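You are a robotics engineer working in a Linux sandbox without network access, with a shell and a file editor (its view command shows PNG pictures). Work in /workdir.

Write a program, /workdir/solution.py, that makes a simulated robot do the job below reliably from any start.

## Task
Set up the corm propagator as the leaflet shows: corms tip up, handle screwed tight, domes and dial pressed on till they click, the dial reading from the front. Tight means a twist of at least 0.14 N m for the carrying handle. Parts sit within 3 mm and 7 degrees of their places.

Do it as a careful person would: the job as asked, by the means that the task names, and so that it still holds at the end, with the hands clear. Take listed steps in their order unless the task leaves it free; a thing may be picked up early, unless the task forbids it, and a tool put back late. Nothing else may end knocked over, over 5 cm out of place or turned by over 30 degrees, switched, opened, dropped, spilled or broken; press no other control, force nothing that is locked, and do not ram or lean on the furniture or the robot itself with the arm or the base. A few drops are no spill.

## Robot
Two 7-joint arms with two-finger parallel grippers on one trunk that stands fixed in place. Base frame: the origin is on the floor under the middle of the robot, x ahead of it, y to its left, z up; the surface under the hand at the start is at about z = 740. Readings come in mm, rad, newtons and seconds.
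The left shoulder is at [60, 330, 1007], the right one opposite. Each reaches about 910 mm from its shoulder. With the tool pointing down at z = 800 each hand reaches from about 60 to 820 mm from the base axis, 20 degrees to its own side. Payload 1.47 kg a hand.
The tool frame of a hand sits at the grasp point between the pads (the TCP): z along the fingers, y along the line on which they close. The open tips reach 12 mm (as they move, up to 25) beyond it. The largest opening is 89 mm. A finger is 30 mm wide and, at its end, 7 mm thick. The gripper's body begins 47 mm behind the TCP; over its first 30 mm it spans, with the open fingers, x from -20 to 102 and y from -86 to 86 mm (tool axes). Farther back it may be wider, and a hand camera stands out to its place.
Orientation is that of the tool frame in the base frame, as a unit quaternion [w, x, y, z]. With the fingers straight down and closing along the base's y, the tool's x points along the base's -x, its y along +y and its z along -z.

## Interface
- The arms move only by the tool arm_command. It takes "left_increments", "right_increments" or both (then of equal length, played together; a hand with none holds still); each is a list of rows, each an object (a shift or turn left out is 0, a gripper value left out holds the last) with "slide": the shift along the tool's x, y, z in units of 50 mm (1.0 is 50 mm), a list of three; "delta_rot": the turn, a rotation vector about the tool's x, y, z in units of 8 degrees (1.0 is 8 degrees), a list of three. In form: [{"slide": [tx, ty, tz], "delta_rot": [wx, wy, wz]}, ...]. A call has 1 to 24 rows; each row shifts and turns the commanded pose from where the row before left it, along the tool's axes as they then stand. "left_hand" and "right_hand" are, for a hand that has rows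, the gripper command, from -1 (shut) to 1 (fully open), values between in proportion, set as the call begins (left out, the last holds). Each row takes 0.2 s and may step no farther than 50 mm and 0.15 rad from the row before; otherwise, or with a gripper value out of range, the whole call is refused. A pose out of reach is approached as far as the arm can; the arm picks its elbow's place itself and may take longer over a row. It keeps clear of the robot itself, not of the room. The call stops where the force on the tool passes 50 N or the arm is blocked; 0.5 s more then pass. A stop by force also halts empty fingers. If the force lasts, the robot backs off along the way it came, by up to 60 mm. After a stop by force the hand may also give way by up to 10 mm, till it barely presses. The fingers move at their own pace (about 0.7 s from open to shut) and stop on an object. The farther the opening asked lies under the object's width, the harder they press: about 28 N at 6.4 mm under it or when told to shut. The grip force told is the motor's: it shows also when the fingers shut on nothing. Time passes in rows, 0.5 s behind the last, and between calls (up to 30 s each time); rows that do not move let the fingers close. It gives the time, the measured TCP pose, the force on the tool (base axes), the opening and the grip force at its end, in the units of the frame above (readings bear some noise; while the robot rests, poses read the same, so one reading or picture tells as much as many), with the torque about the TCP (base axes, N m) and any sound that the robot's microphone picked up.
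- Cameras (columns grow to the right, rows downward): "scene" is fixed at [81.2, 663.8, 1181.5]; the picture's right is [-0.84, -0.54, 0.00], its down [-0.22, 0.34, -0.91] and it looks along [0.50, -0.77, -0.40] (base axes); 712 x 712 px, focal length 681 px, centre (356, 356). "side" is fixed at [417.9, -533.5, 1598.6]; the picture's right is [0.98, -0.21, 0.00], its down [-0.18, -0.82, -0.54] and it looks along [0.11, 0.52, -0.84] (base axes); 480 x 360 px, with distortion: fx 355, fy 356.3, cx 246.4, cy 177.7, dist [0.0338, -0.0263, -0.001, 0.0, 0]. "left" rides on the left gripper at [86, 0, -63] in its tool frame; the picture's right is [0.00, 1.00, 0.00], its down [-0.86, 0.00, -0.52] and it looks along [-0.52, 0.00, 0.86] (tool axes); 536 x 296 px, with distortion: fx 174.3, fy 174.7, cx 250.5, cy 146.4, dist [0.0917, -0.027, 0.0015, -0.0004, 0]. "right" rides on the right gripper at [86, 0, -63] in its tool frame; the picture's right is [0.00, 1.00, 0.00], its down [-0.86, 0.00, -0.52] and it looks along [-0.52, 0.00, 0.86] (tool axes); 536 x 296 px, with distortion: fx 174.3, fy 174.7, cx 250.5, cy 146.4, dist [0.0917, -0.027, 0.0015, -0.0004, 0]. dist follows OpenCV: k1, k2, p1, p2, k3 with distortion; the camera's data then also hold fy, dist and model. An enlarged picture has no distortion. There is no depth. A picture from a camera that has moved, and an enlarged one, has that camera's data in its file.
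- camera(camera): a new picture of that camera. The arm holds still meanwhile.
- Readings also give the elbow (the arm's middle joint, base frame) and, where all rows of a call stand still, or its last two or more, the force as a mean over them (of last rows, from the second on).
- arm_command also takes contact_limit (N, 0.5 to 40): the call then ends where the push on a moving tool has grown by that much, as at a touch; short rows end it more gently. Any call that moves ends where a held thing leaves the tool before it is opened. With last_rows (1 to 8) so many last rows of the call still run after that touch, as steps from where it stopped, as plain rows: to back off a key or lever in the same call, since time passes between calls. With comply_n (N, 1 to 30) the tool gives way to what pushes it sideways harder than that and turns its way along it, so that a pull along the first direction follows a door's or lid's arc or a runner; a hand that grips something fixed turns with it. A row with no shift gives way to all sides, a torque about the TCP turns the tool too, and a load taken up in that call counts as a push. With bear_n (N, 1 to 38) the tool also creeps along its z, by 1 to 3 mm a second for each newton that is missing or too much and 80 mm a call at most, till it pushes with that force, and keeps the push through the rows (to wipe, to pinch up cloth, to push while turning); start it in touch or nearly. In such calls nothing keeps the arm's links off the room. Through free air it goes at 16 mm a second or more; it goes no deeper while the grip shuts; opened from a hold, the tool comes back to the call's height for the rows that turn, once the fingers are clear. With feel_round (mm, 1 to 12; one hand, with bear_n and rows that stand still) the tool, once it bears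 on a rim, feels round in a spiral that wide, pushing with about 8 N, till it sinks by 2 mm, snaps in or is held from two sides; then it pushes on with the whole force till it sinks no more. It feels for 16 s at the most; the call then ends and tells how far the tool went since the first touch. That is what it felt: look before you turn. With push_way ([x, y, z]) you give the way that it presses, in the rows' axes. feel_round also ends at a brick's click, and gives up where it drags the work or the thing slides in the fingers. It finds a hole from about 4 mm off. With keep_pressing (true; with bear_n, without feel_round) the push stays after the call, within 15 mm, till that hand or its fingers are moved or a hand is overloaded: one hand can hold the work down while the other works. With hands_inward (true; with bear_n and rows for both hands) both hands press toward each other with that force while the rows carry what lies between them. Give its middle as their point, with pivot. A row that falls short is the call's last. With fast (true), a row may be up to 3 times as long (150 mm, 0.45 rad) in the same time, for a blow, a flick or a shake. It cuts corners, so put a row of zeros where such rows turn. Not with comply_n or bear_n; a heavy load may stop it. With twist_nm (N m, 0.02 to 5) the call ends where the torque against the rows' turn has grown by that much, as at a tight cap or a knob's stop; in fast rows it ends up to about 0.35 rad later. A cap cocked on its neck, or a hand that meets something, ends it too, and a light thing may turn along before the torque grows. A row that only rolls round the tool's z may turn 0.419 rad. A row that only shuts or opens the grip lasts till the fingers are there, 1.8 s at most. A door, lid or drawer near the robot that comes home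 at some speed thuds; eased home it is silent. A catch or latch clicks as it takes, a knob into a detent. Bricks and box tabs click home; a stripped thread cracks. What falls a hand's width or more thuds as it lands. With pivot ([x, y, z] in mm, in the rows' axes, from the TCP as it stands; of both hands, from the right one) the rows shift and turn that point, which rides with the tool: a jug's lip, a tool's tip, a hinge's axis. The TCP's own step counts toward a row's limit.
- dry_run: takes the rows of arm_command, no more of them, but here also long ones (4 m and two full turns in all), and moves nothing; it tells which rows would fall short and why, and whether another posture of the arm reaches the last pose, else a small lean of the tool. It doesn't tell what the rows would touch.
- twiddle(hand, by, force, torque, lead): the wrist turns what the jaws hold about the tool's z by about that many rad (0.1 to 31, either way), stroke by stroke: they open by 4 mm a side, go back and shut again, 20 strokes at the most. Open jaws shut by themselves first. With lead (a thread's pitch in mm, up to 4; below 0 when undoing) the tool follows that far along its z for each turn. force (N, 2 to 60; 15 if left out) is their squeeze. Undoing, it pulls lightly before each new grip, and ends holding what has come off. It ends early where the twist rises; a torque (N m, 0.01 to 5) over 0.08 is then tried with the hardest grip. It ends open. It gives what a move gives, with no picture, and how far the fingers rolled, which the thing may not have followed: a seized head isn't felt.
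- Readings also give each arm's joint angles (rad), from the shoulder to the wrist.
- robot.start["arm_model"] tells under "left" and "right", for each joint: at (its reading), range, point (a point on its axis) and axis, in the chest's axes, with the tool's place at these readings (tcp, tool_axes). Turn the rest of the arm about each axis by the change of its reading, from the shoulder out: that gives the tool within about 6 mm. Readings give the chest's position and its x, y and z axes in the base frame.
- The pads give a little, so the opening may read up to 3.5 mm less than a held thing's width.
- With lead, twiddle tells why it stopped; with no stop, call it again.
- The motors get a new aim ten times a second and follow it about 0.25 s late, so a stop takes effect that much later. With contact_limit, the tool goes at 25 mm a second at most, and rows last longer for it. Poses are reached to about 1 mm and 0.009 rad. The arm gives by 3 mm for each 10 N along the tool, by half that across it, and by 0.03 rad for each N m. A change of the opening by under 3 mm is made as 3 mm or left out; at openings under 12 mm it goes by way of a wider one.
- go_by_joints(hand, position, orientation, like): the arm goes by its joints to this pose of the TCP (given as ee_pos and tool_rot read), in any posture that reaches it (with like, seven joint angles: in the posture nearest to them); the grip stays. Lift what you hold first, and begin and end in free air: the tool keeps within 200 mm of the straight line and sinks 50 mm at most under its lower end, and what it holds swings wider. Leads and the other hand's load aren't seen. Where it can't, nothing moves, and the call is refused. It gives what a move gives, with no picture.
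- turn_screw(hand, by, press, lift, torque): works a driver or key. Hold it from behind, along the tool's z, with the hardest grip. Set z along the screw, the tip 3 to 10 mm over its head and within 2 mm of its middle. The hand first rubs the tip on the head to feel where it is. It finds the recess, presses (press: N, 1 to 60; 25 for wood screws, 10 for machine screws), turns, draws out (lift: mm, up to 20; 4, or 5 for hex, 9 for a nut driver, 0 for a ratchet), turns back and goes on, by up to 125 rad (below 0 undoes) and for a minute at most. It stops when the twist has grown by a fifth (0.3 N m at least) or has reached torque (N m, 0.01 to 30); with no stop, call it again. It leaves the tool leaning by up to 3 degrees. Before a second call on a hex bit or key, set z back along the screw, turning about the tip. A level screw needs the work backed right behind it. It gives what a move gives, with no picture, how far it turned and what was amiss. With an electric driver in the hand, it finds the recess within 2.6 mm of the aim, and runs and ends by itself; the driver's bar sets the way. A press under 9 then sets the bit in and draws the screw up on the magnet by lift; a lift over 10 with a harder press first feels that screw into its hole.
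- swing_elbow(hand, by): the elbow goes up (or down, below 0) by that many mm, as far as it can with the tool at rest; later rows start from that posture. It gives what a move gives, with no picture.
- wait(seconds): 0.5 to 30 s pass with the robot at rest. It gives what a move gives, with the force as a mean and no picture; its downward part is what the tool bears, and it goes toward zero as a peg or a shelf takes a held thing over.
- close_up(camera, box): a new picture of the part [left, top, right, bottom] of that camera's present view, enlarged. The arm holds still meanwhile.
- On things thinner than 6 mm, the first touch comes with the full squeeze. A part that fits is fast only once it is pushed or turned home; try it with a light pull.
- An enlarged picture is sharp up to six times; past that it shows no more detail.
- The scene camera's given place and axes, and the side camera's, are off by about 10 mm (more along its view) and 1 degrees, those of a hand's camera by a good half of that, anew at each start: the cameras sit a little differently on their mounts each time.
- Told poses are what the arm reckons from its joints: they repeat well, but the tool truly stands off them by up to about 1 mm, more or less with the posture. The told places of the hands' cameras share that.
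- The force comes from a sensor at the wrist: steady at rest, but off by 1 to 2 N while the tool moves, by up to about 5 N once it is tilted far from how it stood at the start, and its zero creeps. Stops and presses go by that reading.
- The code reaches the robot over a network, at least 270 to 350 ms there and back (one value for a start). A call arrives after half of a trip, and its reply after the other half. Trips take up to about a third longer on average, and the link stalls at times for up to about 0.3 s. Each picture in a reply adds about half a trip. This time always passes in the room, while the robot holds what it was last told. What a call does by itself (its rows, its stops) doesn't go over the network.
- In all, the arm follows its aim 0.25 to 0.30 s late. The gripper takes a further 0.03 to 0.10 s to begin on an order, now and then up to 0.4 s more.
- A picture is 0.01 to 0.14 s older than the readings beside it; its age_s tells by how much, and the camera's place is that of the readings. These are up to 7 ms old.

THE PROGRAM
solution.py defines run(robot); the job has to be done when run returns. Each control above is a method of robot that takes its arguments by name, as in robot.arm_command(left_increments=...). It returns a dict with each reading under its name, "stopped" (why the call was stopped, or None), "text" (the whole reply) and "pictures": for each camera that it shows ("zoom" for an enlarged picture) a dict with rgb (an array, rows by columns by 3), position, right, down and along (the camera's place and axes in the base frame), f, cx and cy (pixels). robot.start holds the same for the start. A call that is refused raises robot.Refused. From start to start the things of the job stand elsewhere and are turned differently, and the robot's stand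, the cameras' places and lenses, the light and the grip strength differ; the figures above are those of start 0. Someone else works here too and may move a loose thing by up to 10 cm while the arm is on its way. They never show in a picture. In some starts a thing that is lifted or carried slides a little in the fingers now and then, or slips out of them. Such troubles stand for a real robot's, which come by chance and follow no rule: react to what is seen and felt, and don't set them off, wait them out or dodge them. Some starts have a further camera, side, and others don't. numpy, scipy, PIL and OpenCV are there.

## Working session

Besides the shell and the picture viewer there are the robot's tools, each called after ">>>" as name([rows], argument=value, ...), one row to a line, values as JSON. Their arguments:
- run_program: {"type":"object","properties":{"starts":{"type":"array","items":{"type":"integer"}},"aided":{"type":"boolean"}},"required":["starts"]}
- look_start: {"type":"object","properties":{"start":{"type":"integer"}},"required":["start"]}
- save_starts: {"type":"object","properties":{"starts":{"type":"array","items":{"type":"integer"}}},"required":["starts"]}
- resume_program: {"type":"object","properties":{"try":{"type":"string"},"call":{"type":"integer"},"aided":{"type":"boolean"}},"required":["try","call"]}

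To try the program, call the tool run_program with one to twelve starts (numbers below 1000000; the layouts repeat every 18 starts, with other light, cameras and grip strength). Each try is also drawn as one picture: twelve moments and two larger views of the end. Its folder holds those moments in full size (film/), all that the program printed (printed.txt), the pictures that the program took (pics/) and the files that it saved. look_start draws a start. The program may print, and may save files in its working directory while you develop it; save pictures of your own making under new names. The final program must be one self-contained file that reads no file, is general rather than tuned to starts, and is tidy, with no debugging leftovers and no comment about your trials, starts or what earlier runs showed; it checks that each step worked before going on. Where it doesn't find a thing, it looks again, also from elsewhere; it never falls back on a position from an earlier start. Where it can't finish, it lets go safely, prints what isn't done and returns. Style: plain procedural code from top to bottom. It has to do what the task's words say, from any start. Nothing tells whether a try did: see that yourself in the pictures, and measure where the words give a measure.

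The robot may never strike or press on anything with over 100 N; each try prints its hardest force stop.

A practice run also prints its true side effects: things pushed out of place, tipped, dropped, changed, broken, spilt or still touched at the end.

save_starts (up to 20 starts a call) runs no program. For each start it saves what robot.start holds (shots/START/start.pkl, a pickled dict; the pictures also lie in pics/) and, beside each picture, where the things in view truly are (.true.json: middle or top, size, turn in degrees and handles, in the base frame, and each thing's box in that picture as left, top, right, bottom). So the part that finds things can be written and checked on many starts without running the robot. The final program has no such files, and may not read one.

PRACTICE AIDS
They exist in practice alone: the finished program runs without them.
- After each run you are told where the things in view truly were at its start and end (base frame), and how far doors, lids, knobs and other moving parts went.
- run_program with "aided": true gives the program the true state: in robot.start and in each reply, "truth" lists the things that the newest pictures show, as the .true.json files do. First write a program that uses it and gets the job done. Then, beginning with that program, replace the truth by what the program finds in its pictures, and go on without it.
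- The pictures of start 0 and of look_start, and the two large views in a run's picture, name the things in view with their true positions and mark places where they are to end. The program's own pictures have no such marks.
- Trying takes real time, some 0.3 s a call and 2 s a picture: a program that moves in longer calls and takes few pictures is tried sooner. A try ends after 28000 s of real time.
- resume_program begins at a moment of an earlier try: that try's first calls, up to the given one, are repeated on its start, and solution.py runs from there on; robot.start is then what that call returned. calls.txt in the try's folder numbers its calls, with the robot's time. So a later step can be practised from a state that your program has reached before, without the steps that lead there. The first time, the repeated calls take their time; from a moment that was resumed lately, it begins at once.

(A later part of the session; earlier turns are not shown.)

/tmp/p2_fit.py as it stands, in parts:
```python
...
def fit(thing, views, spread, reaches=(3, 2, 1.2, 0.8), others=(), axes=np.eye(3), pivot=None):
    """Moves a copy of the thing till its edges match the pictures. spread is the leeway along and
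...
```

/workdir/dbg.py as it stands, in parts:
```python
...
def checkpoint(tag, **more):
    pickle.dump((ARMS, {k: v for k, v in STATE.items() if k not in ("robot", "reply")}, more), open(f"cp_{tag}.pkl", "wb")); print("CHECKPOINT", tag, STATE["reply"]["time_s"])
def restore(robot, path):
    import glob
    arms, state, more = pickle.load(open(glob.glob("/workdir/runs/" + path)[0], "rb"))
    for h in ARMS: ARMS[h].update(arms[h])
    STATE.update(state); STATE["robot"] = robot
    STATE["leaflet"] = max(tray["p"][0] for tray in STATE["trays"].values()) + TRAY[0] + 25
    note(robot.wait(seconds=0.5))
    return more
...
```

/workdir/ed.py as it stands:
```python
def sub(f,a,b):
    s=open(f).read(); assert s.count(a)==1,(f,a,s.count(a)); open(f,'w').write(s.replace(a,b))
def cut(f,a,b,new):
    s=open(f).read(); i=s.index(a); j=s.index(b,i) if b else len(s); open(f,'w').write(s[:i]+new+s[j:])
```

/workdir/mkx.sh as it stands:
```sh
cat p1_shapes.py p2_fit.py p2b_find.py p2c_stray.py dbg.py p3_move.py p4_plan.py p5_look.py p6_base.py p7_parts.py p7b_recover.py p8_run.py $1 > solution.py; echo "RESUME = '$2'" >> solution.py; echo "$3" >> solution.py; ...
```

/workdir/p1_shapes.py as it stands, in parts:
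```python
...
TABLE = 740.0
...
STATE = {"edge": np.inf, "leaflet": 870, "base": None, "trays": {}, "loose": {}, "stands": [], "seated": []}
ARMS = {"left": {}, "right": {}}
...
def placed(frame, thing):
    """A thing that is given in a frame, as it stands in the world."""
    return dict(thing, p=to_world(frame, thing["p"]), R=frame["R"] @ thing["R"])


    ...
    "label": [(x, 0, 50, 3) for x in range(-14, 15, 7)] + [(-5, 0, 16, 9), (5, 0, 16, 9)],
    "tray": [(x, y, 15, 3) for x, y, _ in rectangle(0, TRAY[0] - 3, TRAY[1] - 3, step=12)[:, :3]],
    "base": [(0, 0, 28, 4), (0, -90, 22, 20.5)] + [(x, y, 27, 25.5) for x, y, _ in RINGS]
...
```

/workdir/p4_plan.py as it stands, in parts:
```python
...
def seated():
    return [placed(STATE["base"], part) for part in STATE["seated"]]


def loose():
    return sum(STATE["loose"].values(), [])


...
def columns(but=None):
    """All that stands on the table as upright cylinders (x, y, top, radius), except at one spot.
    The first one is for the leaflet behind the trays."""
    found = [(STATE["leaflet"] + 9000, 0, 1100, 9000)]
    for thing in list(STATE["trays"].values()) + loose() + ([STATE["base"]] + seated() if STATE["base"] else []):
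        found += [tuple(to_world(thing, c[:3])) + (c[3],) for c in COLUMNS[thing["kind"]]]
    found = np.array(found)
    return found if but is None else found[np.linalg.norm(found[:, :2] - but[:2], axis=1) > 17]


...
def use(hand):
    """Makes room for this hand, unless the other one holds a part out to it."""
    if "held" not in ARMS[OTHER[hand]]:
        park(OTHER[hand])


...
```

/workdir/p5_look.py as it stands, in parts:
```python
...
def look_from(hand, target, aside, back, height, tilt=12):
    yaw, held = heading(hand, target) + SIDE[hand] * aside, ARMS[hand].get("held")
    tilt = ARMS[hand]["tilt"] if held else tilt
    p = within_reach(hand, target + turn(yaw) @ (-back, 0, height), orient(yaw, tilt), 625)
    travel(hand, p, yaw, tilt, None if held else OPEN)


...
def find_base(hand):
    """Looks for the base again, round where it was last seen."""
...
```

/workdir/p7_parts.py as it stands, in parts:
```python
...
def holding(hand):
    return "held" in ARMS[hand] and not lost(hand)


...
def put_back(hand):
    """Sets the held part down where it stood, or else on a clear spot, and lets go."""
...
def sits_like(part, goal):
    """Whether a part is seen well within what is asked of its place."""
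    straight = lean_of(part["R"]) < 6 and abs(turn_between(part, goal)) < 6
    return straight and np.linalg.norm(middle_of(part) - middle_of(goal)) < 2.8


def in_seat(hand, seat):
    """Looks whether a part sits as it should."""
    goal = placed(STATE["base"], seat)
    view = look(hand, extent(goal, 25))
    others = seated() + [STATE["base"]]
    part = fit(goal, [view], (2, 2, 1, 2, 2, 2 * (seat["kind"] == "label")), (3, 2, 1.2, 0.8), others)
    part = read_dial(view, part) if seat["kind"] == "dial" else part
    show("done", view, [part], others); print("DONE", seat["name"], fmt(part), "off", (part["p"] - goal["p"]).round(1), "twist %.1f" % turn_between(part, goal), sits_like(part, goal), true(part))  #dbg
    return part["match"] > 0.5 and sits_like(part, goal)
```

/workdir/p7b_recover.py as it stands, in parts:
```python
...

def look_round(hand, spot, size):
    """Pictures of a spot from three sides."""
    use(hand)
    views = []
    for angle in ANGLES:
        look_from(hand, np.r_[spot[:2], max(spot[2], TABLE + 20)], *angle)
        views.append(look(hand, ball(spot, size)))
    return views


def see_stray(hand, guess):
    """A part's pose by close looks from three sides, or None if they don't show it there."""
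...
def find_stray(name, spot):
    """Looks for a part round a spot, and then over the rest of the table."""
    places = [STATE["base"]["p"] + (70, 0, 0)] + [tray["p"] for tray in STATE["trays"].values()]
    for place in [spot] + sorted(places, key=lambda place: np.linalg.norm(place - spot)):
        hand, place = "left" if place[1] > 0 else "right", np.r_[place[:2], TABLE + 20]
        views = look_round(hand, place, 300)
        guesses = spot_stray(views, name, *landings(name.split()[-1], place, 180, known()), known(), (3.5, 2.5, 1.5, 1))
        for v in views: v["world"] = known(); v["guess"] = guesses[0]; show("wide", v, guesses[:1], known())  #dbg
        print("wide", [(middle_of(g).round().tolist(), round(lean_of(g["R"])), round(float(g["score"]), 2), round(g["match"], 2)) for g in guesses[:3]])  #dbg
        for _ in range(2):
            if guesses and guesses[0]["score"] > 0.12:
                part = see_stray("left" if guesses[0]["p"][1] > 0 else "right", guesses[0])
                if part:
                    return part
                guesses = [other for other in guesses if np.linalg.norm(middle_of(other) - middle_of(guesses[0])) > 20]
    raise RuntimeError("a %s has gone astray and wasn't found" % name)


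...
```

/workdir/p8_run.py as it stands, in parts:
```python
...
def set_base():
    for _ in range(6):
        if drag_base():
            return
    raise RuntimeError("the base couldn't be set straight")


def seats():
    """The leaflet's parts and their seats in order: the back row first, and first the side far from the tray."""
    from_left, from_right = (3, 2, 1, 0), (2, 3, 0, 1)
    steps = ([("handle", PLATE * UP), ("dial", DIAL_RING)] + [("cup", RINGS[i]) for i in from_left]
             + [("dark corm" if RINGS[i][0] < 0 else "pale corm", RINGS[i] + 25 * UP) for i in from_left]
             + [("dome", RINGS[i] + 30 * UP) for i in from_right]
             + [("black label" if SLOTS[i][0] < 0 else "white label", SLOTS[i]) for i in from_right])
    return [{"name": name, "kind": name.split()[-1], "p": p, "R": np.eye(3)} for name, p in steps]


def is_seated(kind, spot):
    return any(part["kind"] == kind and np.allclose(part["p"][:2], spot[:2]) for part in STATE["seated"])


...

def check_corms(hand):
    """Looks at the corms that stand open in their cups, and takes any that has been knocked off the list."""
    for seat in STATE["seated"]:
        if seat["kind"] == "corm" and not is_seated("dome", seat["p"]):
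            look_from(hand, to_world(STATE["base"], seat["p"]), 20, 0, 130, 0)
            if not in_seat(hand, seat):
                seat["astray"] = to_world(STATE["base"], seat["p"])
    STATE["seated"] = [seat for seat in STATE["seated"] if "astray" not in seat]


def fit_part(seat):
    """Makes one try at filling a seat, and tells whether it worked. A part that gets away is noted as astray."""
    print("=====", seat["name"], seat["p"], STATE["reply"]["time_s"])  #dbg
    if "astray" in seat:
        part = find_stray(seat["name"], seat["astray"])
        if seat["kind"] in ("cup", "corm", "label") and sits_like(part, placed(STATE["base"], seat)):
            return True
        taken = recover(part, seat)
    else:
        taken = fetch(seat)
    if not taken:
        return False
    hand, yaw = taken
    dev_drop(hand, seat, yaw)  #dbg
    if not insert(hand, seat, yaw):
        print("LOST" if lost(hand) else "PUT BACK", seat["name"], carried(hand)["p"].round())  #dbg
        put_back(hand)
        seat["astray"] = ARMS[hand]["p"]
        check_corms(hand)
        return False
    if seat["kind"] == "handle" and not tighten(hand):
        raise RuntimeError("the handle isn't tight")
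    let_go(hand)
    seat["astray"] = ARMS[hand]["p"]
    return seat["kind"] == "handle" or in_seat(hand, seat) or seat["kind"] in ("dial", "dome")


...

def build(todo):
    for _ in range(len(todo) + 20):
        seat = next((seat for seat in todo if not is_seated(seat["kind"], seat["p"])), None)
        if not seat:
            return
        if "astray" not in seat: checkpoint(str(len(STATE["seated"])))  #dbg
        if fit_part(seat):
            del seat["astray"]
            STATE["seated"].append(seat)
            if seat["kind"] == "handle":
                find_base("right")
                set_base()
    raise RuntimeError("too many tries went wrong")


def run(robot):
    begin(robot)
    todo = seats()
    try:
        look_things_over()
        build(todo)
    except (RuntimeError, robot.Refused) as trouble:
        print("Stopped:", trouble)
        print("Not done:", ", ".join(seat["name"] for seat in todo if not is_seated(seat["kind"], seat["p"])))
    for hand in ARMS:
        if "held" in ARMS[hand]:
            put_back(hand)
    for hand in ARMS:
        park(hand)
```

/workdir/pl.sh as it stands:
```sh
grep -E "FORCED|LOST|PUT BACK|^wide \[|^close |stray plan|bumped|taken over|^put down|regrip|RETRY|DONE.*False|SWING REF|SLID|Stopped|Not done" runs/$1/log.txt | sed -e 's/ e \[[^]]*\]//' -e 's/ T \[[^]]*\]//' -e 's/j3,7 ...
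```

```bash
cd /workdir && sh pl.sh 036_start38
```

```text
LOST dome [615. -28. 832.]
wide [([511, -45, 798.0], 0, 0.14, 0.91)
close corm [511.84, -45.08, 780.67] lean 0.91 match 0.95/105 score 0.30 TRUE-EST [0.4, -0.1, 0.3] tilt 0
stray plan {way: top, yaw: 408.8, tilt: 0, slant: 0, width: 15.7, hand: left, merit: 19.2, room: 0.7}
RETRY pale corm 0 0
RETRY pale corm 0 0
RETRY pale corm 1.2 0
RETRY pale corm -1.2 0
RETRY pale corm 0 1
RETRY pale corm 0 -1
RETRY pale corm 2.5 0
RETRY pale corm -2.5 0
RETRY pale corm 4 0
RETRY pale corm -4 0
PUT BACK pale corm [599. -49. 804.]
put down [486. 370. 794.] 45 -0.0667749969916787 24.603390372582655
wide [([485, 369, 761.0], 1, 0.25, 0.88)
close corm [484.92, 369.09, 744.42] lean 0.78 match 0.89/155 score 0.44 TRUE-EST [0.1, -0.3, -0.4] tilt 0
stray plan {way: top, yaw: 425.2, tilt: -0.7, slant: 0, width: 15.7, hand: left, merit: 22.6, room: 4.9}
RETRY pale corm 0 0
RETRY pale corm 0 0
RETRY pale corm 1.2 0
RETRY pale corm -1.2 0
RETRY pale corm 0 1
RETRY pale corm 0 -1
RETRY pale corm 2.5 0
RETRY pale corm -2.5 0
RETRY pale corm 4 0
RETRY pale corm -4 0
PUT BACK pale corm [599. -50. 803.]
put down [486. 370. 794.] 45 0.19848475704986537 24.603390372582655
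wide [([489, 372, 760.0], 15, 0.28, 0.78)
close corm [487.19, 370.6, 743.68] lean 0.86 match 0.95/172 score 0.54 TRUE-EST [-0.2, 0.2, 0.3] tilt 0
stray plan {way: top, yaw: 404.3, tilt: -0.7, slant: 0, width: 15.7, hand: left, merit: 22.6, room: 4.3}
RETRY pale corm 0 0
RETRY pale corm 0 0
RETRY pale corm 1.2 0
RETRY pale corm -1.2 0
RETRY pale corm 0 1
RETRY pale corm 0 -1
RETRY pale corm 2.5 0
RETRY pale corm -2.5 0
RETRY pale corm 4 0
RETRY pale corm -4 0
PUT BACK pale corm [599. -49. 804.]
put down [486. 370. 794.] 45 -0.30047690893248225 24.603390372582655
wide [([488, 371, 760.0], 8, 0.33, 0.8)
close corm [485.95, 370.09, 744.08] lean 2.71 match 0.92/163 score 0.50 TRUE-EST [0.5, 0.3, -0.1] tilt 0
stray plan {way: top, yaw: 397, tilt: -2.7, slant: 0, width: 15.7, hand: left, merit: 22.4, room: 4.7}
RETRY pale corm 0 0
RETRY pale corm 0 0
RETRY pale corm 1.2 0
RETRY pale corm -1.2 0
RETRY pale corm 0 1
RETRY pale corm 0 -1
RETRY pale corm 2.5 0
RETRY pale corm -2.5 0
RETRY pale corm 4 0
RETRY pale corm -4 0
PUT BACK pale corm [599. -50. 803.]
put down [486. 370. 794.] 45 0.06007537175544451 24.603390372582655
wide [([486, 371, 761.0], 3, 0.33, 0.87)
close corm [486.72, 371.14, 744.61] lean 2.20 match 0.80/172 score 0.43 TRUE-EST [-0.2, 0.3, -0.6] tilt 0
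stray plan {way: top, yaw: 39.1, tilt: 2.2, slant: 0, width: 15.7, hand: left, merit: 22.5, room: 4.7}
RETRY pale corm 0 0
RETRY pale corm 0 0
RETRY pale corm 1.2 0
RETRY pale corm -1.2 0
RETRY pale corm 0 1
RETRY pale corm 0 -1
RETRY pale corm 2.5 0
RETRY pale corm -2.5 0
RETRY pale corm 4 0
RETRY pale corm -4 0
PUT BACK pale corm [598. -50. 804.]
put down [486. 370. 793.] 45 -0.02585561183485698 24.603390372582655
wide [([486, 370, 760.0], 2, 0.28, 0.89)
close corm [484.83, 369.75, 743.61] lean 0.98 match 0.90/156 score 0.42 TRUE-EST [0.1, -0, 0.4] tilt 0
stray plan {way: top, yaw: 412.9, tilt: -0.9, slant: 0, width: 15.7, hand: left, merit: 22.5, room: 4.1}
RETRY pale corm 0 0
RETRY pale corm 0 0
RETRY pale corm 1.2 0
RETRY pale corm -1.2 0
RETRY pale corm 0 1
RETRY pale corm 0 -1
RETRY pale corm 2.5 0
RETRY pale corm -2.5 0
RETRY pale corm 4 0
RETRY pale corm -4 0
PUT BACK pale corm [600. -50. 804.]
put down [486. 370. 794.] 45 0.20163980743917984 24.603390372582655
wide [([487, 370, 761.0], 3, 0.29, 0.82)
close corm [485.85, 369.33, 744.42] lean 1.22 match 0.93/160 score 0.48 TRUE-EST [0.1, 0.3, -0.4] tilt 0
stray plan {way: top, yaw: 410.8, tilt: -1.1, slant: 0, width: 15.7, hand: left, merit: 22.6, room: 4.8}
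RETRY pale corm 0 0
RETRY pale corm 0 0
RETRY pale corm 1.2 0
RETRY pale corm -1.2 0
RETRY pale corm 0 1
RETRY pale corm 0 -1
RETRY pale corm 2.5 0
RETRY pale corm -2.5 0
RETRY pale corm 4 0
RETRY pale corm -4 0
PUT BACK pale corm [599. -50. 803.]
put down [486. 370. 794.] 45 -0.176897673641218 24.603390372582655
wide [([488, 371, 761.0], 5, 0.29, 0.84)
close corm [486.23, 369.78, 744.29] lean 0.63 match 0.96/162 score 0.52 TRUE-EST [-0.2, 0, -0.3] tilt 0
stray plan {way: top, yaw: 400.2, tilt: -0.3, slant: 0, width: 15.7, hand: left, merit: 22.4, room: 5.1}
RETRY pale corm 0 0
RETRY pale corm 0 0
RETRY pale corm 1.2 0
RETRY pale corm -1.2 0
RETRY pale corm 0 1
RETRY pale corm 0 -1
RETRY pale corm 2.5 0
RETRY pale corm -2.5 0
RETRY pale corm 4 0
RETRY pale corm -4 0
PUT BACK pale corm [598. -50. 803.]
put down [486. 370. 795.] 45 -0.006692151337889479 24.603390372582655
wide [([487, 371, 762.0], 2, 0.31, 0.81)
close corm [486.87, 371.62, 743.71] lean 0.39 match 0.96/174 score 0.49 TRUE-EST [0.2, 0.3, 0.3] tilt 0
stray plan {way: top, yaw: 468.4, tilt: -0.3, slant: 0, width: 15.7, hand: left, merit: 22.6, room: 4.4}
RETRY pale corm 0 0
RETRY pale corm 0 0
RETRY pale corm 1.2 0
RETRY pale corm -1.2 0
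RETRY pale corm 0 1
RETRY pale corm 0 -1
RETRY pale corm 2.5 0
RETRY pale corm -2.5 0
RETRY pale corm 4 0
RETRY pale corm -4 0
PUT BACK pale corm [598. -49. 804.]
put down [486. 370. 794.] 45 0.10769068459332812 24.603390372582655
wide [([488, 370, 761.0], 3, 0.32, 0.87)
close corm [486.16, 369.45, 744.42] lean 2.34 match 0.92/162 score 0.46 TRUE-EST [0.5, -0, -0.4] tilt 0
stray plan {way: top, yaw: 59.4, tilt: -2.3, slant: 0, width: 15.7, hand: left, merit: 22.5, room: 4.5}
RETRY pale corm 0 0
RETRY pale corm 0 0
RETRY pale corm 1.2 0
RETRY pale corm -1.2 0
RETRY pale corm 0 1
RETRY pale corm 0 -1
RETRY pale corm 2.5 0
RETRY pale corm -2.5 0
RETRY pale corm 4 0
RETRY pale corm -4 0
PUT BACK pale corm [598. -49. 804.]
put down [486. 370. 794.] 45 0.07474706761699529 24.603390372582655
wide [([488, 371, 762.0], 3, 0.28, 0.8)
close corm [486.58, 370.6, 744.19] lean 1.05 match 0.96/169 score 0.52 TRUE-EST [0.4, 0.1, -0.2] tilt 0
stray plan {way: top, yaw: 406.7, tilt: -0.9, slant: 0, width: 15.7, hand: left, merit: 22.5, room: 4.7}
RETRY pale corm 0 0
RETRY pale corm 0 0
RETRY pale corm 1.2 0
RETRY pale corm -1.2 0
RETRY pale corm 0 1
RETRY pale corm 0 -1
RETRY pale corm 2.5 0
RETRY pale corm -2.5 0
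RETRY pale corm 4 0
RETRY pale corm -4 0
PUT BACK pale corm [600. -49. 804.]
put down [486. 370. 794.] 45 -0.012704688685365381 24.603390372582655
wide [([487, 371, 761.0], 4, 0.26, 0.86)
close corm [485.98, 369.97, 744.19] lean 0.71 match 0.94/163 score 0.49 TRUE-EST [-0.1, -0.2, -0.2] tilt 0
stray plan {way: top, yaw: 396.9, tilt: -0.6, slant: 0, width: 15.7, hand: left, merit: 22.8, room: 5.1}
RETRY pale corm 0 0
RETRY pale corm 0 0
RETRY pale corm 1.2 0
RETRY pale corm -1.2 0
RETRY pale corm 0 1
RETRY pale corm 0 -1
carried corm [597.28, -45.84, 808.68] lean 2.96 match 0.83/43 SLID [ 1.7 -0.3 -3.4] TRUE-EST [0.6, 1.3, -0.3] tilt 0
RETRY pale corm 2.5 0
RETRY pale corm -2.5 0
RETRY pale corm 4 0
RETRY pale corm -4 0
PUT BACK pale corm [600. -50. 806.]
put down [486. 370. 790.] 45 -3.277153750776269 24.603390372582655
wide [([485, 370, 761.0], 1, 0.29, 0.91)
close corm [483.91, 368.92, 744.64] lean 2.07 match 0.94/150 score 0.39 TRUE-EST [0.8, 0.6, -0.6] tilt 0
stray plan {way: top, yaw: 77.7, tilt: -1.9, slant: 0, width: 15.7, hand: left, merit: 22.3, room: 5.5}
RETRY pale corm 0 0
RETRY pale corm 0 0
RETRY pale corm 1.2 0
RETRY pale corm -1.2 0
RETRY pale corm 0 1
RETRY pale corm 0 -1
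RETRY pale corm 2.5 0
RETRY pale corm -2.5 0
RETRY pale corm 4 0
RETRY pale corm -4 0
PUT BACK pale corm [600. -49. 803.]
put down [486. 370. 794.] 45 -0.09244581541589615 24.603390372582655
wide [([487, 371, 762.0], 6, 0.29, 0.75)
close corm [485.5, 370.88, 744.17] lean 0.70 match 0.90/166 score 0.49 TRUE-EST [0.5, -0.1, -0.2] tilt 0
stray plan {way: top, yaw: 412.9, tilt: -0.5, slant: 0, width: 15.7, hand: left, merit: 22.6, room: 4.7}
RETRY pale corm 0 0
RETRY pale corm 0 0
RETRY pale corm 1.2 0
RETRY pale corm -1.2 0
RETRY pale corm 0 1
RETRY pale corm 0 -1
RETRY pale corm 2.5 0
RETRY pale corm -2.5 0
RETRY pale corm 4 0
RETRY pale corm -4 0
PUT BACK pale corm [599. -49. 804.]
put down [486. 370. 794.] 45 -0.33596920895182397 24.603390372582655
wide [([487, 370, 762.0], 2, 0.32, 0.85)
close corm [485.78, 370.18, 743.81] lean 2.81 match 0.91/164 score 0.50 TRUE-EST [0.6, 0.3, 0.2] tilt 0
stray plan {way: top, yaw: 392.1, tilt: -2.8, slant: 0, width: 15.7, hand: left, merit: 22.5, room: 4.8}
carried corm [597.01, -49.96, 812.51] lean 22.46 match 0.89/41 SLID [ 4.6 -0.1 -6.4] TRUE-EST [-0.2, 0.6, 0.9] tilt 3
RETRY pale corm 0 0
RETRY pale corm 0 0
carried corm [562.38, -5.9, 804.39] lean 19.70 match 0.87/40 SLID [-6.   0.1  0.2] TRUE-EST [1.5, -2.9, -6.3] tilt 99
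RETRY pale corm 1.2 0
carried corm [587.61, -23.78, 808.96] lean 1.06 match 0.80/40 SLID [-0.1 -0.3 -4. ] TRUE-EST [1.6, -4.2, -5.0] tilt 80
RETRY pale corm -1.2 0
RETRY pale corm 0 1
carried corm [587.13, -23.45, 806.27] lean 1.14 match 0.79/38 SLID [ 0.1 -0.1 -2.6] TRUE-EST [1.8, -4.9, -8.6] tilt 79
RETRY pale corm 0 -1
carried corm [586.85, -23.02, 802.11] lean 1.29 match 0.82/38 SLID [ 0.1 -0.2  2.7] TRUE-EST [1.1, -3.9, -11.8] tilt 79
RETRY pale corm 2.5 0
carried corm [588.76, -29.04, 807.37] lean 9.12 match 0.85/41 SLID [ 5.9  0.3 -3.6] TRUE-EST [0.7, -4.9, -9.1] tilt 79
RETRY pale corm -2.5 0
carried corm [591.33, -32.77, 800.56] lean 5.19 match 0.91/49 SLID [ 9.3 -0.2  6. ] TRUE-EST [-0.9, 1.3, -12.5] tilt 70
RETRY pale corm 4 0
carried corm [584.4, -17.92, 803.49] lean 10.71 match 0.89/42 SLID [-6.2  0.2 -0.4] TRUE-EST [-5.1, 12.4, -8.3] tilt 65
RETRY pale corm -4 0
PUT BACK pale corm [588. -28. 810.]
put down [486. 370. 785.] 45 -22.519279389859356 24.603390372582655
wide [([482, 365, 760.0], 47, 0.33, 0.94)
close corm [489.51, 375.41, 748.15] lean 46.09 match 0.97/181 score 0.52 TRUE-EST [0.4, -0.1, -0.9] tilt 46
stray plan {way: top, yaw: 39.5, tilt: 15.7, slant: -30, width: 15.7, hand: left, merit: 7.8, room: -0.3}
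carried corm [590.14, -18.27, 806.74] lean 9.17 match 0.84/46 SLID [6.5 0.1 1. ] TRUE-EST [-0.2, 0.7, -1.4] tilt 12
RETRY pale corm 0 0
carried corm [587.17, -19.62, 800.71] lean 1.03 match 0.85/47 SLID [0.5 0.2 3.8] TRUE-EST [-3.6, -5.9, -4.4] tilt 22
RETRY pale corm 0 0
carried corm [586.57, -19.91, 800.36] lean 0.34 match 0.77/31 SLID [-0.   0.2  3.2] TRUE-EST [-5.5, -8.5, -0.9] tilt 23
RETRY pale corm 1.2 0
carried corm [583.61, -23.4, 807.9] lean 0.29 match 0.71/42 SLID [-0.1 -0.6 -7. ] TRUE-EST [-6.2, -10.2, 1.5] tilt 23
RETRY pale corm -1.2 0
carried corm [586.09, -20.33, 801.08] lean 0.33 match 0.73/46 SLID [-0.1 -0.3  2.1] TRUE-EST [-3.9, -6.4, -3.8] tilt 35
RETRY pale corm 0 1
carried corm [588.87, -15.03, 793.34] lean 2.71 match 0.82/22 SLID [-0.3 -0.5 11.9] TRUE-EST [-4.1, -7.3, -1.9] tilt 35
wide [([537, -89, 763.0], 82, 0.29, 0.85)
close corm [524.59, -99.82, 762.43] lean 83.29 match 0.93/181 score 0.35 TRUE-EST [-0.3, -0.4, -0.4] tilt 88
stray plan width: 16, way: any, yaw: 41.4, tilt: 0, hand: left, merit: 3.3, room: 6.4}
put down [486. 370. 784.] 45 0.0 24.603390372582655
wide [([474, 360, 760.0], 47, 0.32, 0.88)
close corm [464.27, 349.92, 749.66] lean 50.98 match 0.95/147 score 0.49 TRUE-EST [0.3, -0.1, -0.4] tilt 53
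stray plan {way: top, yaw: 50.2, tilt: -31, slant: 20, width: 15.7, hand: left, merit: 17.8, room: 3.4}
RETRY pale corm 0 0
RETRY pale corm 0 0
RETRY pale corm 1.2 0
RETRY pale corm -1.2 0
RETRY pale corm 0 1
RETRY pale corm 0 -1
carried corm [586.43, -22.2, 807.47] lean 0.69 match 0.76/45 SLID [-0.  -0.7 -3.1] TRUE-EST [0.2, 1.1, 0.4] tilt 13
RETRY pale corm 2.5 0
RETRY pale corm -2.5 0
carried corm [586, -22.87, 807.4] lean 0.81 match 0.82/44 SLID [-0.1 -0.1 -3.1] TRUE-EST [0.2, 1.9, -2.5] tilt 28
RETRY pale corm 4 0
RETRY pale corm -4 0
PUT BACK pale corm [585. -25. 804.]
put down [486. 370. 791.] 45 19.886344034959528 24.603390372582655
wide [([485, 370, 756.0], 67, 0.5, 0.95)
close corm [494.72, 382.35, 750.12] lean 70.36 match 0.95/182 score 0.57 TRUE-EST [0.4, 0, -0.8] tilt 71
stray plan width: 16, way: any, yaw: 50.6, tilt: 20, hand: left, merit: 3, room: 4.7}
put down [486. 370. 792.] 45 -0.0 24.603390372582655
wide [([483, 364, 760.0], 47, 0.36, 0.94)
close corm [491.67, 374.05, 748.37] lean 48.80 match 0.98/181 score 0.52 TRUE-EST [0.1, 0.3, -0.6] tilt 49
stray plan width: 16, way: any, yaw: 46.9, tilt: 0, hand: left, merit: 4.6, room: 9.1}
put down [486. 370. 795.] 45 -0.0 24.603390372582655
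wide [([485, 365, 757.0], 63, 0.5, 0.92)
close corm [494.89, 378.01, 749.49] lean 64.63 match 0.90/191 score 0.58 TRUE-EST [-0.3, 0, 0.2] tilt 64
stray plan width: 16, way: any, yaw: 51.6, tilt: -20, hand: left, merit: 3, room: 3.3}
put down [486. 370. 785.] 45 -0.0 24.603390372582655
wide [([487, 370, 754.0], 73, 0.48, 0.92)
close corm [498.55, 381.48, 750.86] lean 78.13 match 0.95/182 score 0.51 TRUE-EST [0.2, 0.3, -0.4] tilt 79
stray plan width: 16, way: side, yaw: 45.3, tilt: -1.9, slant: -80, hand: left, merit: 10.9, room: 2.5}
close corm [527.13, 102.57, 944.69] lean 1.96 match 0.95/141 score 0.43 TRUE-EST [-0.1, -1, 1.3] tilt 2
stray plan {way: top, yaw: -78.5, tilt: -16.9, slant: -15, width: 15.7, hand: right, merit: 16.4, room: 0.2}
   taken over 4617.2 [527.9, 100, 985.2] F [0.9, -0.8, -0.8] gap 15.7 28.1 
RETRY pale corm 0 0
RETRY pale corm 0 0
RETRY pale corm 1.2 0
RETRY pale corm -1.2 0
RETRY pale corm 0 1
RETRY pale corm 0 -1
RETRY pale corm 2.5 0
RETRY pale corm -2.5 0
RETRY pale corm 4 0
RETRY pale corm -4 0
PUT BACK pale corm [582. -19. 803.]
put down [ 502. -336.  797.] 270 -14.972941256850872 24.107533590698914
wide [([502, -335, 760.0], 1, 0.58, 0.91)
close corm [502.27, -334.54, 743.8] lean 0.07 match 0.90/183 score 0.72 TRUE-EST [-0.3, -0.5, 0.2] tilt 0
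stray plan {way: top, yaw: 297.6, tilt: -0, slant: 0, width: 15.7, hand: right, merit: 22.8, room: 12.5}
RETRY pale corm 0 0
RETRY pale corm 0 0
RETRY pale corm 1.2 0
RETRY pale corm -1.2 0
RETRY pale corm 0 1
RETRY pale corm 0 -1
RETRY pale corm 2.5 0
RETRY pale corm -2.5 0
RETRY pale corm 4 0
RETRY pale corm -4 0
PUT BACK pale corm [591. -21. 804.]
put down [ 472. -336.  794.] 270 -0.016333196513344105 23.2825004709282
wide [([472, -335, 760.0], 0, 0.49, 0.93)
close corm [472.42, -335.11, 743.52] lean 0.20 match 0.95/182 score 0.47 TRUE-EST [-0.4, 0.1, 0.5] tilt 0
stray plan {way: top, yaw: 321.2, tilt: 0.2, slant: 0, width: 15.7, hand: right, merit: 22.8, room: 12.2}
RETRY pale corm 0 0
RETRY pale corm 0 0
RETRY pale corm 1.2 0
RETRY pale corm -1.2 0
RETRY pale corm 0 1
RETRY pale corm 0 -1
RETRY pale corm 2.5 0
RETRY pale corm -2.5 0
RETRY pale corm 4 0
RETRY pale corm -4 0
PUT BACK pale corm [592. -20. 804.]
put down [ 472. -336.  793.] 270 0.2008532587512977 22.379626916526036
wide [([472, -336, 760.0], 1, 0.48, 0.91)
close corm [472.22, -335.68, 743.52] lean 0.17 match 0.99/183 score 0.68 TRUE-EST [-0.2, -0.3, 0.5] tilt 0
stray plan {way: top, yaw: -51.2, tilt: -0.1, slant: 0, width: 15.7, hand: right, merit: 22.7, room: 12.2}
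RETRY pale corm 0 0
RETRY pale corm 0 0
RETRY pale corm 1.2 0
RETRY pale corm -1.2 0
RETRY pale corm 0 1
RETRY pale corm 0 -1
RETRY pale corm 2.5 0
RETRY pale corm -2.5 0
RETRY pale corm 4 0
RETRY pale corm -4 0
PUT BACK pale corm [591. -20. 804.]
put down [ 472. -336.  794.] 270 -0.11481367825627009 23.30546279227383
wide [([473, -337, 760.0], 1, 0.44, 0.95)
close corm [472.89, -336.54, 743.52] lean 0.19 match 0.99/183 score 0.63 TRUE-EST [0.1, -0.4, 0.5] tilt 0
stray plan {way: top, yaw: -56.4, tilt: -0.1, slant: 0, width: 15.7, hand: right, merit: 22.7, room: 12.2}
RETRY pale corm 0 0
RETRY pale corm 0 0
RETRY pale corm 1.2 0
RETRY pale corm -1.2 0
RETRY pale corm 0 1
RETRY pale corm 0 -1
RETRY pale corm 2.5 0
RETRY pale corm -2.5 0
RETRY pale corm 4 0
RETRY pale corm -4 0
PUT BACK pale corm [591. -20. 804.]
put down [ 472. -336.  794.] 270 0.19389280511346607 22.989220036423717
wide [([472, -336, 759.0], 1, 0.44, 0.92)
close corm [472.88, -335.32, 743.54] lean 0.36 match 0.99/183 score 0.73 TRUE-EST [0.1, -0.6, 0.5] tilt 0
stray plan {way: top, yaw: -28.6, tilt: -0.3, slant: 0, width: 15.7, hand: right, merit: 22.9, room: 12.2}
RETRY pale corm 0 0
RETRY pale corm 0 0
RETRY pale corm 1.2 0
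RETRY pale corm -1.2 0
RETRY pale corm 0 1
RETRY pale corm 0 -1
RETRY pale corm 2.5 0
RETRY pale corm -2.5 0
RETRY pale corm 4 0
RETRY pale corm -4 0
PUT BACK pale corm [591. -21. 804.]
put down [ 472. -336.  794.] 270 -0.05764574522527248 23.28720000222154
wide [([472, -336, 760.0], 1, 0.46, 0.91)
close corm [472.62, -335.8, 743.54] lean 0.40 match 1.00/181 score 0.68 TRUE-EST [0.5, -0.1, 0.5] tilt 0
stray plan {way: top, yaw: -77.9, tilt: -0.2, slant: 0, width: 15.7, hand: right, merit: 22.6, room: 12.2}
RETRY pale corm 0 0
RETRY pale corm 0 0
RETRY pale corm 1.2 0
RETRY pale corm -1.2 0
RETRY pale corm 0 1
RETRY pale corm 0 -1
RETRY pale corm 2.5 0
RETRY pale corm -2.5 0
RETRY pale corm 4 0
RETRY pale corm -4 0
PUT BACK pale corm [592. -21. 804.]
put down [ 472. -336.  794.] 270 0.215826346800902 23.56254979464518
wide [([472, -336, 761.0], 1, 0.48, 0.94)
close corm [472.45, -336.26, 743.55] lean 0.44 match 0.99/184 score 0.70 TRUE-EST [-0.4, -0.6, 0.5] tilt 0
stray plan {way: top, yaw: -49.2, tilt: -0.3, slant: 0, width: 15.7, hand: right, merit: 22.4, room: 12.2}
RETRY pale corm 0 0
RETRY pale corm 0 0
RETRY pale corm 1.2 0
RETRY pale corm -1.2 0
RETRY pale corm 0 1
RETRY pale corm 0 -1
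RETRY pale corm 2.5 0
RETRY pale corm -2.5 0
RETRY pale corm 4 0
RETRY pale corm -4 0
PUT BACK pale corm [591. -21. 804.]
put down [ 472. -336.  793.] 270 0.023945586165807005 22.503630540924632
wide [([472, -337, 758.0], 0, 0.44, 0.93)
close corm [471.88, -336.76, 743.51] lean 0.10 match 0.94/183 score 0.61 TRUE-EST [0.1, -0.2, 0.5] tilt 0
stray plan {way: top, yaw: 295.5, tilt: -0.1, slant: 0, width: 15.7, hand: right, merit: 22.8, room: 12.2}
RETRY pale corm 0 0
RETRY pale corm 0 0
RETRY pale corm 1.2 0
RETRY pale corm -1.2 0
RETRY pale corm 0 1
RETRY pale corm 0 -1
RETRY pale corm 2.5 0
RETRY pale corm -2.5 0
RETRY pale corm 4 0
RETRY pale corm -4 0
PUT BACK pale corm [591. -20. 804.]
put down [ 472. -336.  794.] 270 -0.01351141631758762 22.961092759794724
wide [([472, -337, 761.0], 1, 0.45, 0.93)
close corm [472.61, -337.08, 743.58] lean 0.73 match 0.96/183 score 0.63 TRUE-EST [-0.7, 0.3, 0.4] tilt 0
stray plan {way: top, yaw: 271.7, tilt: -0.7, slant: 0, width: 15.7, hand: right, merit: 22.7, room: 12.1}
RETRY pale corm 0 0
RETRY pale corm 0 0
RETRY pale corm 1.2 0
RETRY pale corm -1.2 0
RETRY pale corm 0 1
RETRY pale corm 0 -1
RETRY pale corm 2.5 0
RETRY pale corm -2.5 0
RETRY pale corm 4 0
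RETRY pale corm -4 0
PUT BACK pale corm [590. -20. 804.]
put down [ 472. -336.  793.] 270 -0.09813067048725044 22.63978895752689
wide [([472, -337, 760.0], 0, 0.46, 0.96)
close corm [471.84, -336.52, 743.53] lean 0.23 match 0.95/184 score 0.66 TRUE-EST [0.2, -0.5, 0.5] tilt 0
stray plan {way: top, yaw: 322.1, tilt: 0.2, slant: 0, width: 15.7, hand: right, merit: 22.8, room: 12.2}
RETRY pale corm 0 0
RETRY pale corm 0 0
RETRY pale corm 1.2 0
RETRY pale corm -1.2 0
RETRY pale corm 0 1
RETRY pale corm 0 -1
RETRY pale corm 2.5 0
RETRY pale corm -2.5 0
RETRY pale corm 4 0
RETRY pale corm -4 0
PUT BACK pale corm [592. -20. 804.]
put down [ 472. -336.  793.] 270 0.040306230698362984 22.58838550534631
wide [([473, -337, 761.0], 2, 0.48, 0.88)
close corm [472.6, -337.11, 743.51] lean 0.11 match 1.00/184 score 0.72 TRUE-EST [-0.6, 0.1, 0.5] tilt 0
stray plan {way: top, yaw: -98.4, tilt: -0.1, slant: 0, width: 15.7, hand: right, merit: 22.6, room: 12.2}
RETRY pale corm 0 0
RETRY pale corm 0 0
RETRY pale corm 1.2 0
RETRY pale corm -1.2 0
RETRY pale corm 0 1
RETRY pale corm 0 -1
RETRY pale corm 2.5 0
RETRY pale corm -2.5 0
RETRY pale corm 4 0
RETRY pale corm -4 0
PUT BACK pale corm [591. -20. 804.]
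put down [ 472. -336.  794.] 270 0.1711717865939116 23.61419934100013
Stopped: too many tries went wrong
Not done: pale corm, dark corm, pale corm, dark corm, dome, dome, dome, dome, black label, white label, black label, white label
```

```bash
cd /workdir && python3 - <<'E'
from ed import *
sub('p7_parts.py','''    others = seated() + [STATE["base"]]
    part = fit(goal''','''    others = [placed(STATE["base"], other) for other in STATE["seated"] if other is not seat] + [STATE["base"]]
    part = fit(goal''')
cut('p8_run.py','def check_corms','def fit_part','''def check_corms():
    """Looks at the corms that stand open in their cups, and takes the first one that has been knocked off the list."""
    for seat in [seat for seat in STATE["seated"] if seat["kind"] == "corm" and not is_seated("dome", seat["p"])]:
        goal = placed(STATE["base"], seat)
        hand = hand_for(goal["p"])
        use(hand)
        look_from(hand, goal["p"], 20, 0, 130, 0)
        if not in_seat(hand, seat):
            STATE["seated"] = [other for other in STATE["seated"] if other is not seat]
            part = see_stray(hand, goal)
            if not part or not sits_like(part, goal):
                seat["astray"] = goal["p"]
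                return
            STATE["seated"].append(seat)


''')
sub('p8_run.py','''        put_back(hand)
        seat["astray"] = ARMS[hand]["p"]
        check_corms(hand)
        return False
''','''        seat["tries"] += 2 * holding(hand)
        put_back(hand)
        seat["astray"] = ARMS[hand]["p"]
        return False
''')
sub('p8_run.py','"p": p, "R": np.eye(3)} for name, p in steps]','"p": p, "R": np.eye(3), "tries": 0} for name, p in steps]')
cut('p8_run.py','def build(todo):','def run(','''def build(todo):
    """Fills the seats in order. After a mishap, the corms are checked before the work goes on."""
    while True:
        seat = next((seat for seat in todo if not is_seated(seat["kind"], seat["p"])), None)
        if not seat:
            return
        seat["tries"] += 1
        if seat["tries"] > 8:
            raise RuntimeError("a %s couldn't be fitted" % seat["name"])
        if "astray" not in seat: checkpoint(str(len(STATE["seated"])))  #dbg
        if fit_part(seat):
            del seat["astray"]
            STATE["seated"].append(seat)
            if seat["kind"] == "handle":
                find_base("right")
                set_base()
        if seat["tries"] > 1 or "astray" in seat:
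            check_corms()


''')
sub('p4_plan.py','''    for thing in list(STATE["trays"].values()) + loose()''','''    for thing in list(STATE["trays"].values()) + STATE["stands"] + loose()''')
sub('p1_shapes.py','''    "tray": [(x, y, 15, 3)''','''    "collar": [(0, 0, 8, 15)],
    "block": [(-5, 0, 16, 9), (5, 0, 16, 9)],
    "tray": [(x, y, 15, 3)''')
sub('p7b_recover.py','''def look_round(''','''def hand_for(spot):
    return "left" if spot[1] > 0 else "right"


def look_round(''')
sub('p7b_recover.py','''        hand, place = "left" if place[1] > 0 else "right", np.r_[place[:2], TABLE + 20]
        views = look_round(hand, place, 300)
''','''        place = np.r_[place[:2], TABLE + 20]
        views = look_round(hand_for(place), place, 300)
''')
sub('p7b_recover.py','see_stray("left" if guesses[0]["p"][1] > 0 else "right", guesses[0])','see_stray(hand_for(guesses[0]["p"]), guesses[0])')
sub('dbg.py','''    STATE["leaflet"] = max''','''    for s in STATE["seated"]: s.setdefault("tries", 1)
    STATE["leaflet"] = max''')
s=open('pl.sh').read().replace('| grep -v FORCED |','| grep -v FORCED | awk \'/^RETRY/{r++;next} {if(r)print "RETRY x" r; r=0; print}\' | head -${3:-50} |'); open('pl.sh','w').write(s)
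E
python3 cp.py 036_start38 10; sh mkx.sh x0.py 036_start38/cp_10.pkl "SEED=4; DROPS=[10,11,12,14,15,16,17]"
```

```text
345
```

>>> resume_program(try="036_start38", call=345, aided=true)

```text
start 38: the program ran to its end; ended at 1168 s after 208 calls; force stops 0; side effects: none; picture: runs/037_start38/film.png
truly, at the start (base frame, mm): propagator base middle [602.0, 18.0, 756.0], turned -92.0 degrees; green cup middle [561.0, 369.0, 762.0], turned -93.0 degrees; dark corm middle [471.0, 407.0, 761.0], turned -93.0 degrees; black corm label middle [460.0, -185.0, 769.0], turned -90.0 degrees; green cup middle [574.0, 245.0, 762.0], turned 79.0 degrees; pale corm middle [468.0, 355.0, 761.0], turned -93.0 degrees; white corm label middle [503.0, -185.0, 769.0], turned -90.0 degrees; green cup middle [644.0, 365.0, 762.0], turned -93.0 degrees; dark corm middle [463.0, 251.0, 761.0], turned -93.0 degrees; black corm label middle [460.0, -250.0, 769.0], turned -90.0 degrees; green cup middle [648.0, 224.0, 762.0], turned 101.0 degrees; pale corm middle [466.0, 303.0, 761.0], turned -93.0 degrees; white corm label middle [503.0, -250.0, 769.0], turned -90.0 degrees; clear dome middle [577.0, -215.0, 770.0], turned -90.0 degrees; clear dome middle [577.0, -305.0, 770.0], turned -90.0 degrees; clear dome middle [660.0, -215.0, 770.0], turned -90.0 degrees
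truly, at the end (base frame, mm): propagator base middle [539.0, 1.0, 756.0], turned -90.0 degrees; green cup middle [597.0, -44.0, 774.0], turned -3.0 degrees; dark corm middle [596.0, 46.0, 798.0], turned 56.0 degrees; black corm label middle [460.0, -185.0, 769.0], turned -90.0 degrees; green cup middle [512.0, -45.0, 774.0], turned 110.0 degrees; pale corm middle [512.0, -45.0, 798.0], turned -103.0 degrees; white corm label middle [503.0, -185.0, 769.0], turned -90.0 degrees; green cup middle [596.0, 46.0, 774.0], turned 107.0 degrees; dark corm middle [512.0, 45.0, 798.0], turned -33.0 degrees; black corm label middle [460.0, -250.0, 769.0], turned -90.0 degrees; green cup middle [512.0, 45.0, 774.0], turned 171.0 degrees; pale corm middle [596.0, -44.0, 798.0], turned -12.0 degrees; white corm label middle [503.0, -250.0, 769.0], turned -90.0 degrees; clear dome middle [577.0, -215.0, 770.0], turned -90.0 degrees; clear dome middle [577.0, -305.0, 770.0], turned -90.0 degrees; clear dome middle [696.0, 25.0, 763.0], turned -154.0 degrees
```

```bash
cd /workdir && sh pl.sh 037_start38 140 60
```

```text
LOST dome [614. -29. 831.]
wide [([697, 25, 762.0], 98, 0.4, 0.8)
close dome [682.98, 46, 767.21] lean 97.10 match 0.67/574 score 0.43 TRUE-EST [-0.6, 0.9, -1.0] tilt 99
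close dome [689.38, -127.73, 785.98] lean 59.39 match 0.25/600 score 0.12 TRUE-EST [-134.3, -82.9, -29.2] tilt 0
wide [([696, 26, 764.0], 113, 0.46, 0.74)
close dome [683.62, 46.05, 767.23] lean 98.50 match 0.68/572 score 0.41 TRUE-EST [-1.3, 0.7, -0.4] tilt 99
wide [([706, -203, 794.0], 63, 0.25, 0.54)
close dome [688.5, -187.77, 777.95] lean 57.23 match 0.34/616 score 0.16 TRUE-EST [-133.4, -27.2, -22.0] tilt 0
close dome [510.33, -142.25, 792.17] lean 90.62 match 0.41/584 score 0.19 TRUE-EST [66.7, -98.8, -21.9] tilt 0
wide [([485, 201, 772.0], 107, 0.21, 0.51)
close dome [468.56, 167.67, 767.43] lean 91.31 match 0.50/566 score 0.17 TRUE-EST [226.4, -168.6, -3.8] tilt 99
close dome [470.18, 169.16, 767.64] lean 88.31 match 0.47/587 score 0.19 TRUE-EST [224.7, -170.1, -5.4] tilt 99
Stopped: a dome has gone astray and wasnt found
Not done: dome, dome, dome, dome, black label, white label, black label, white label
```

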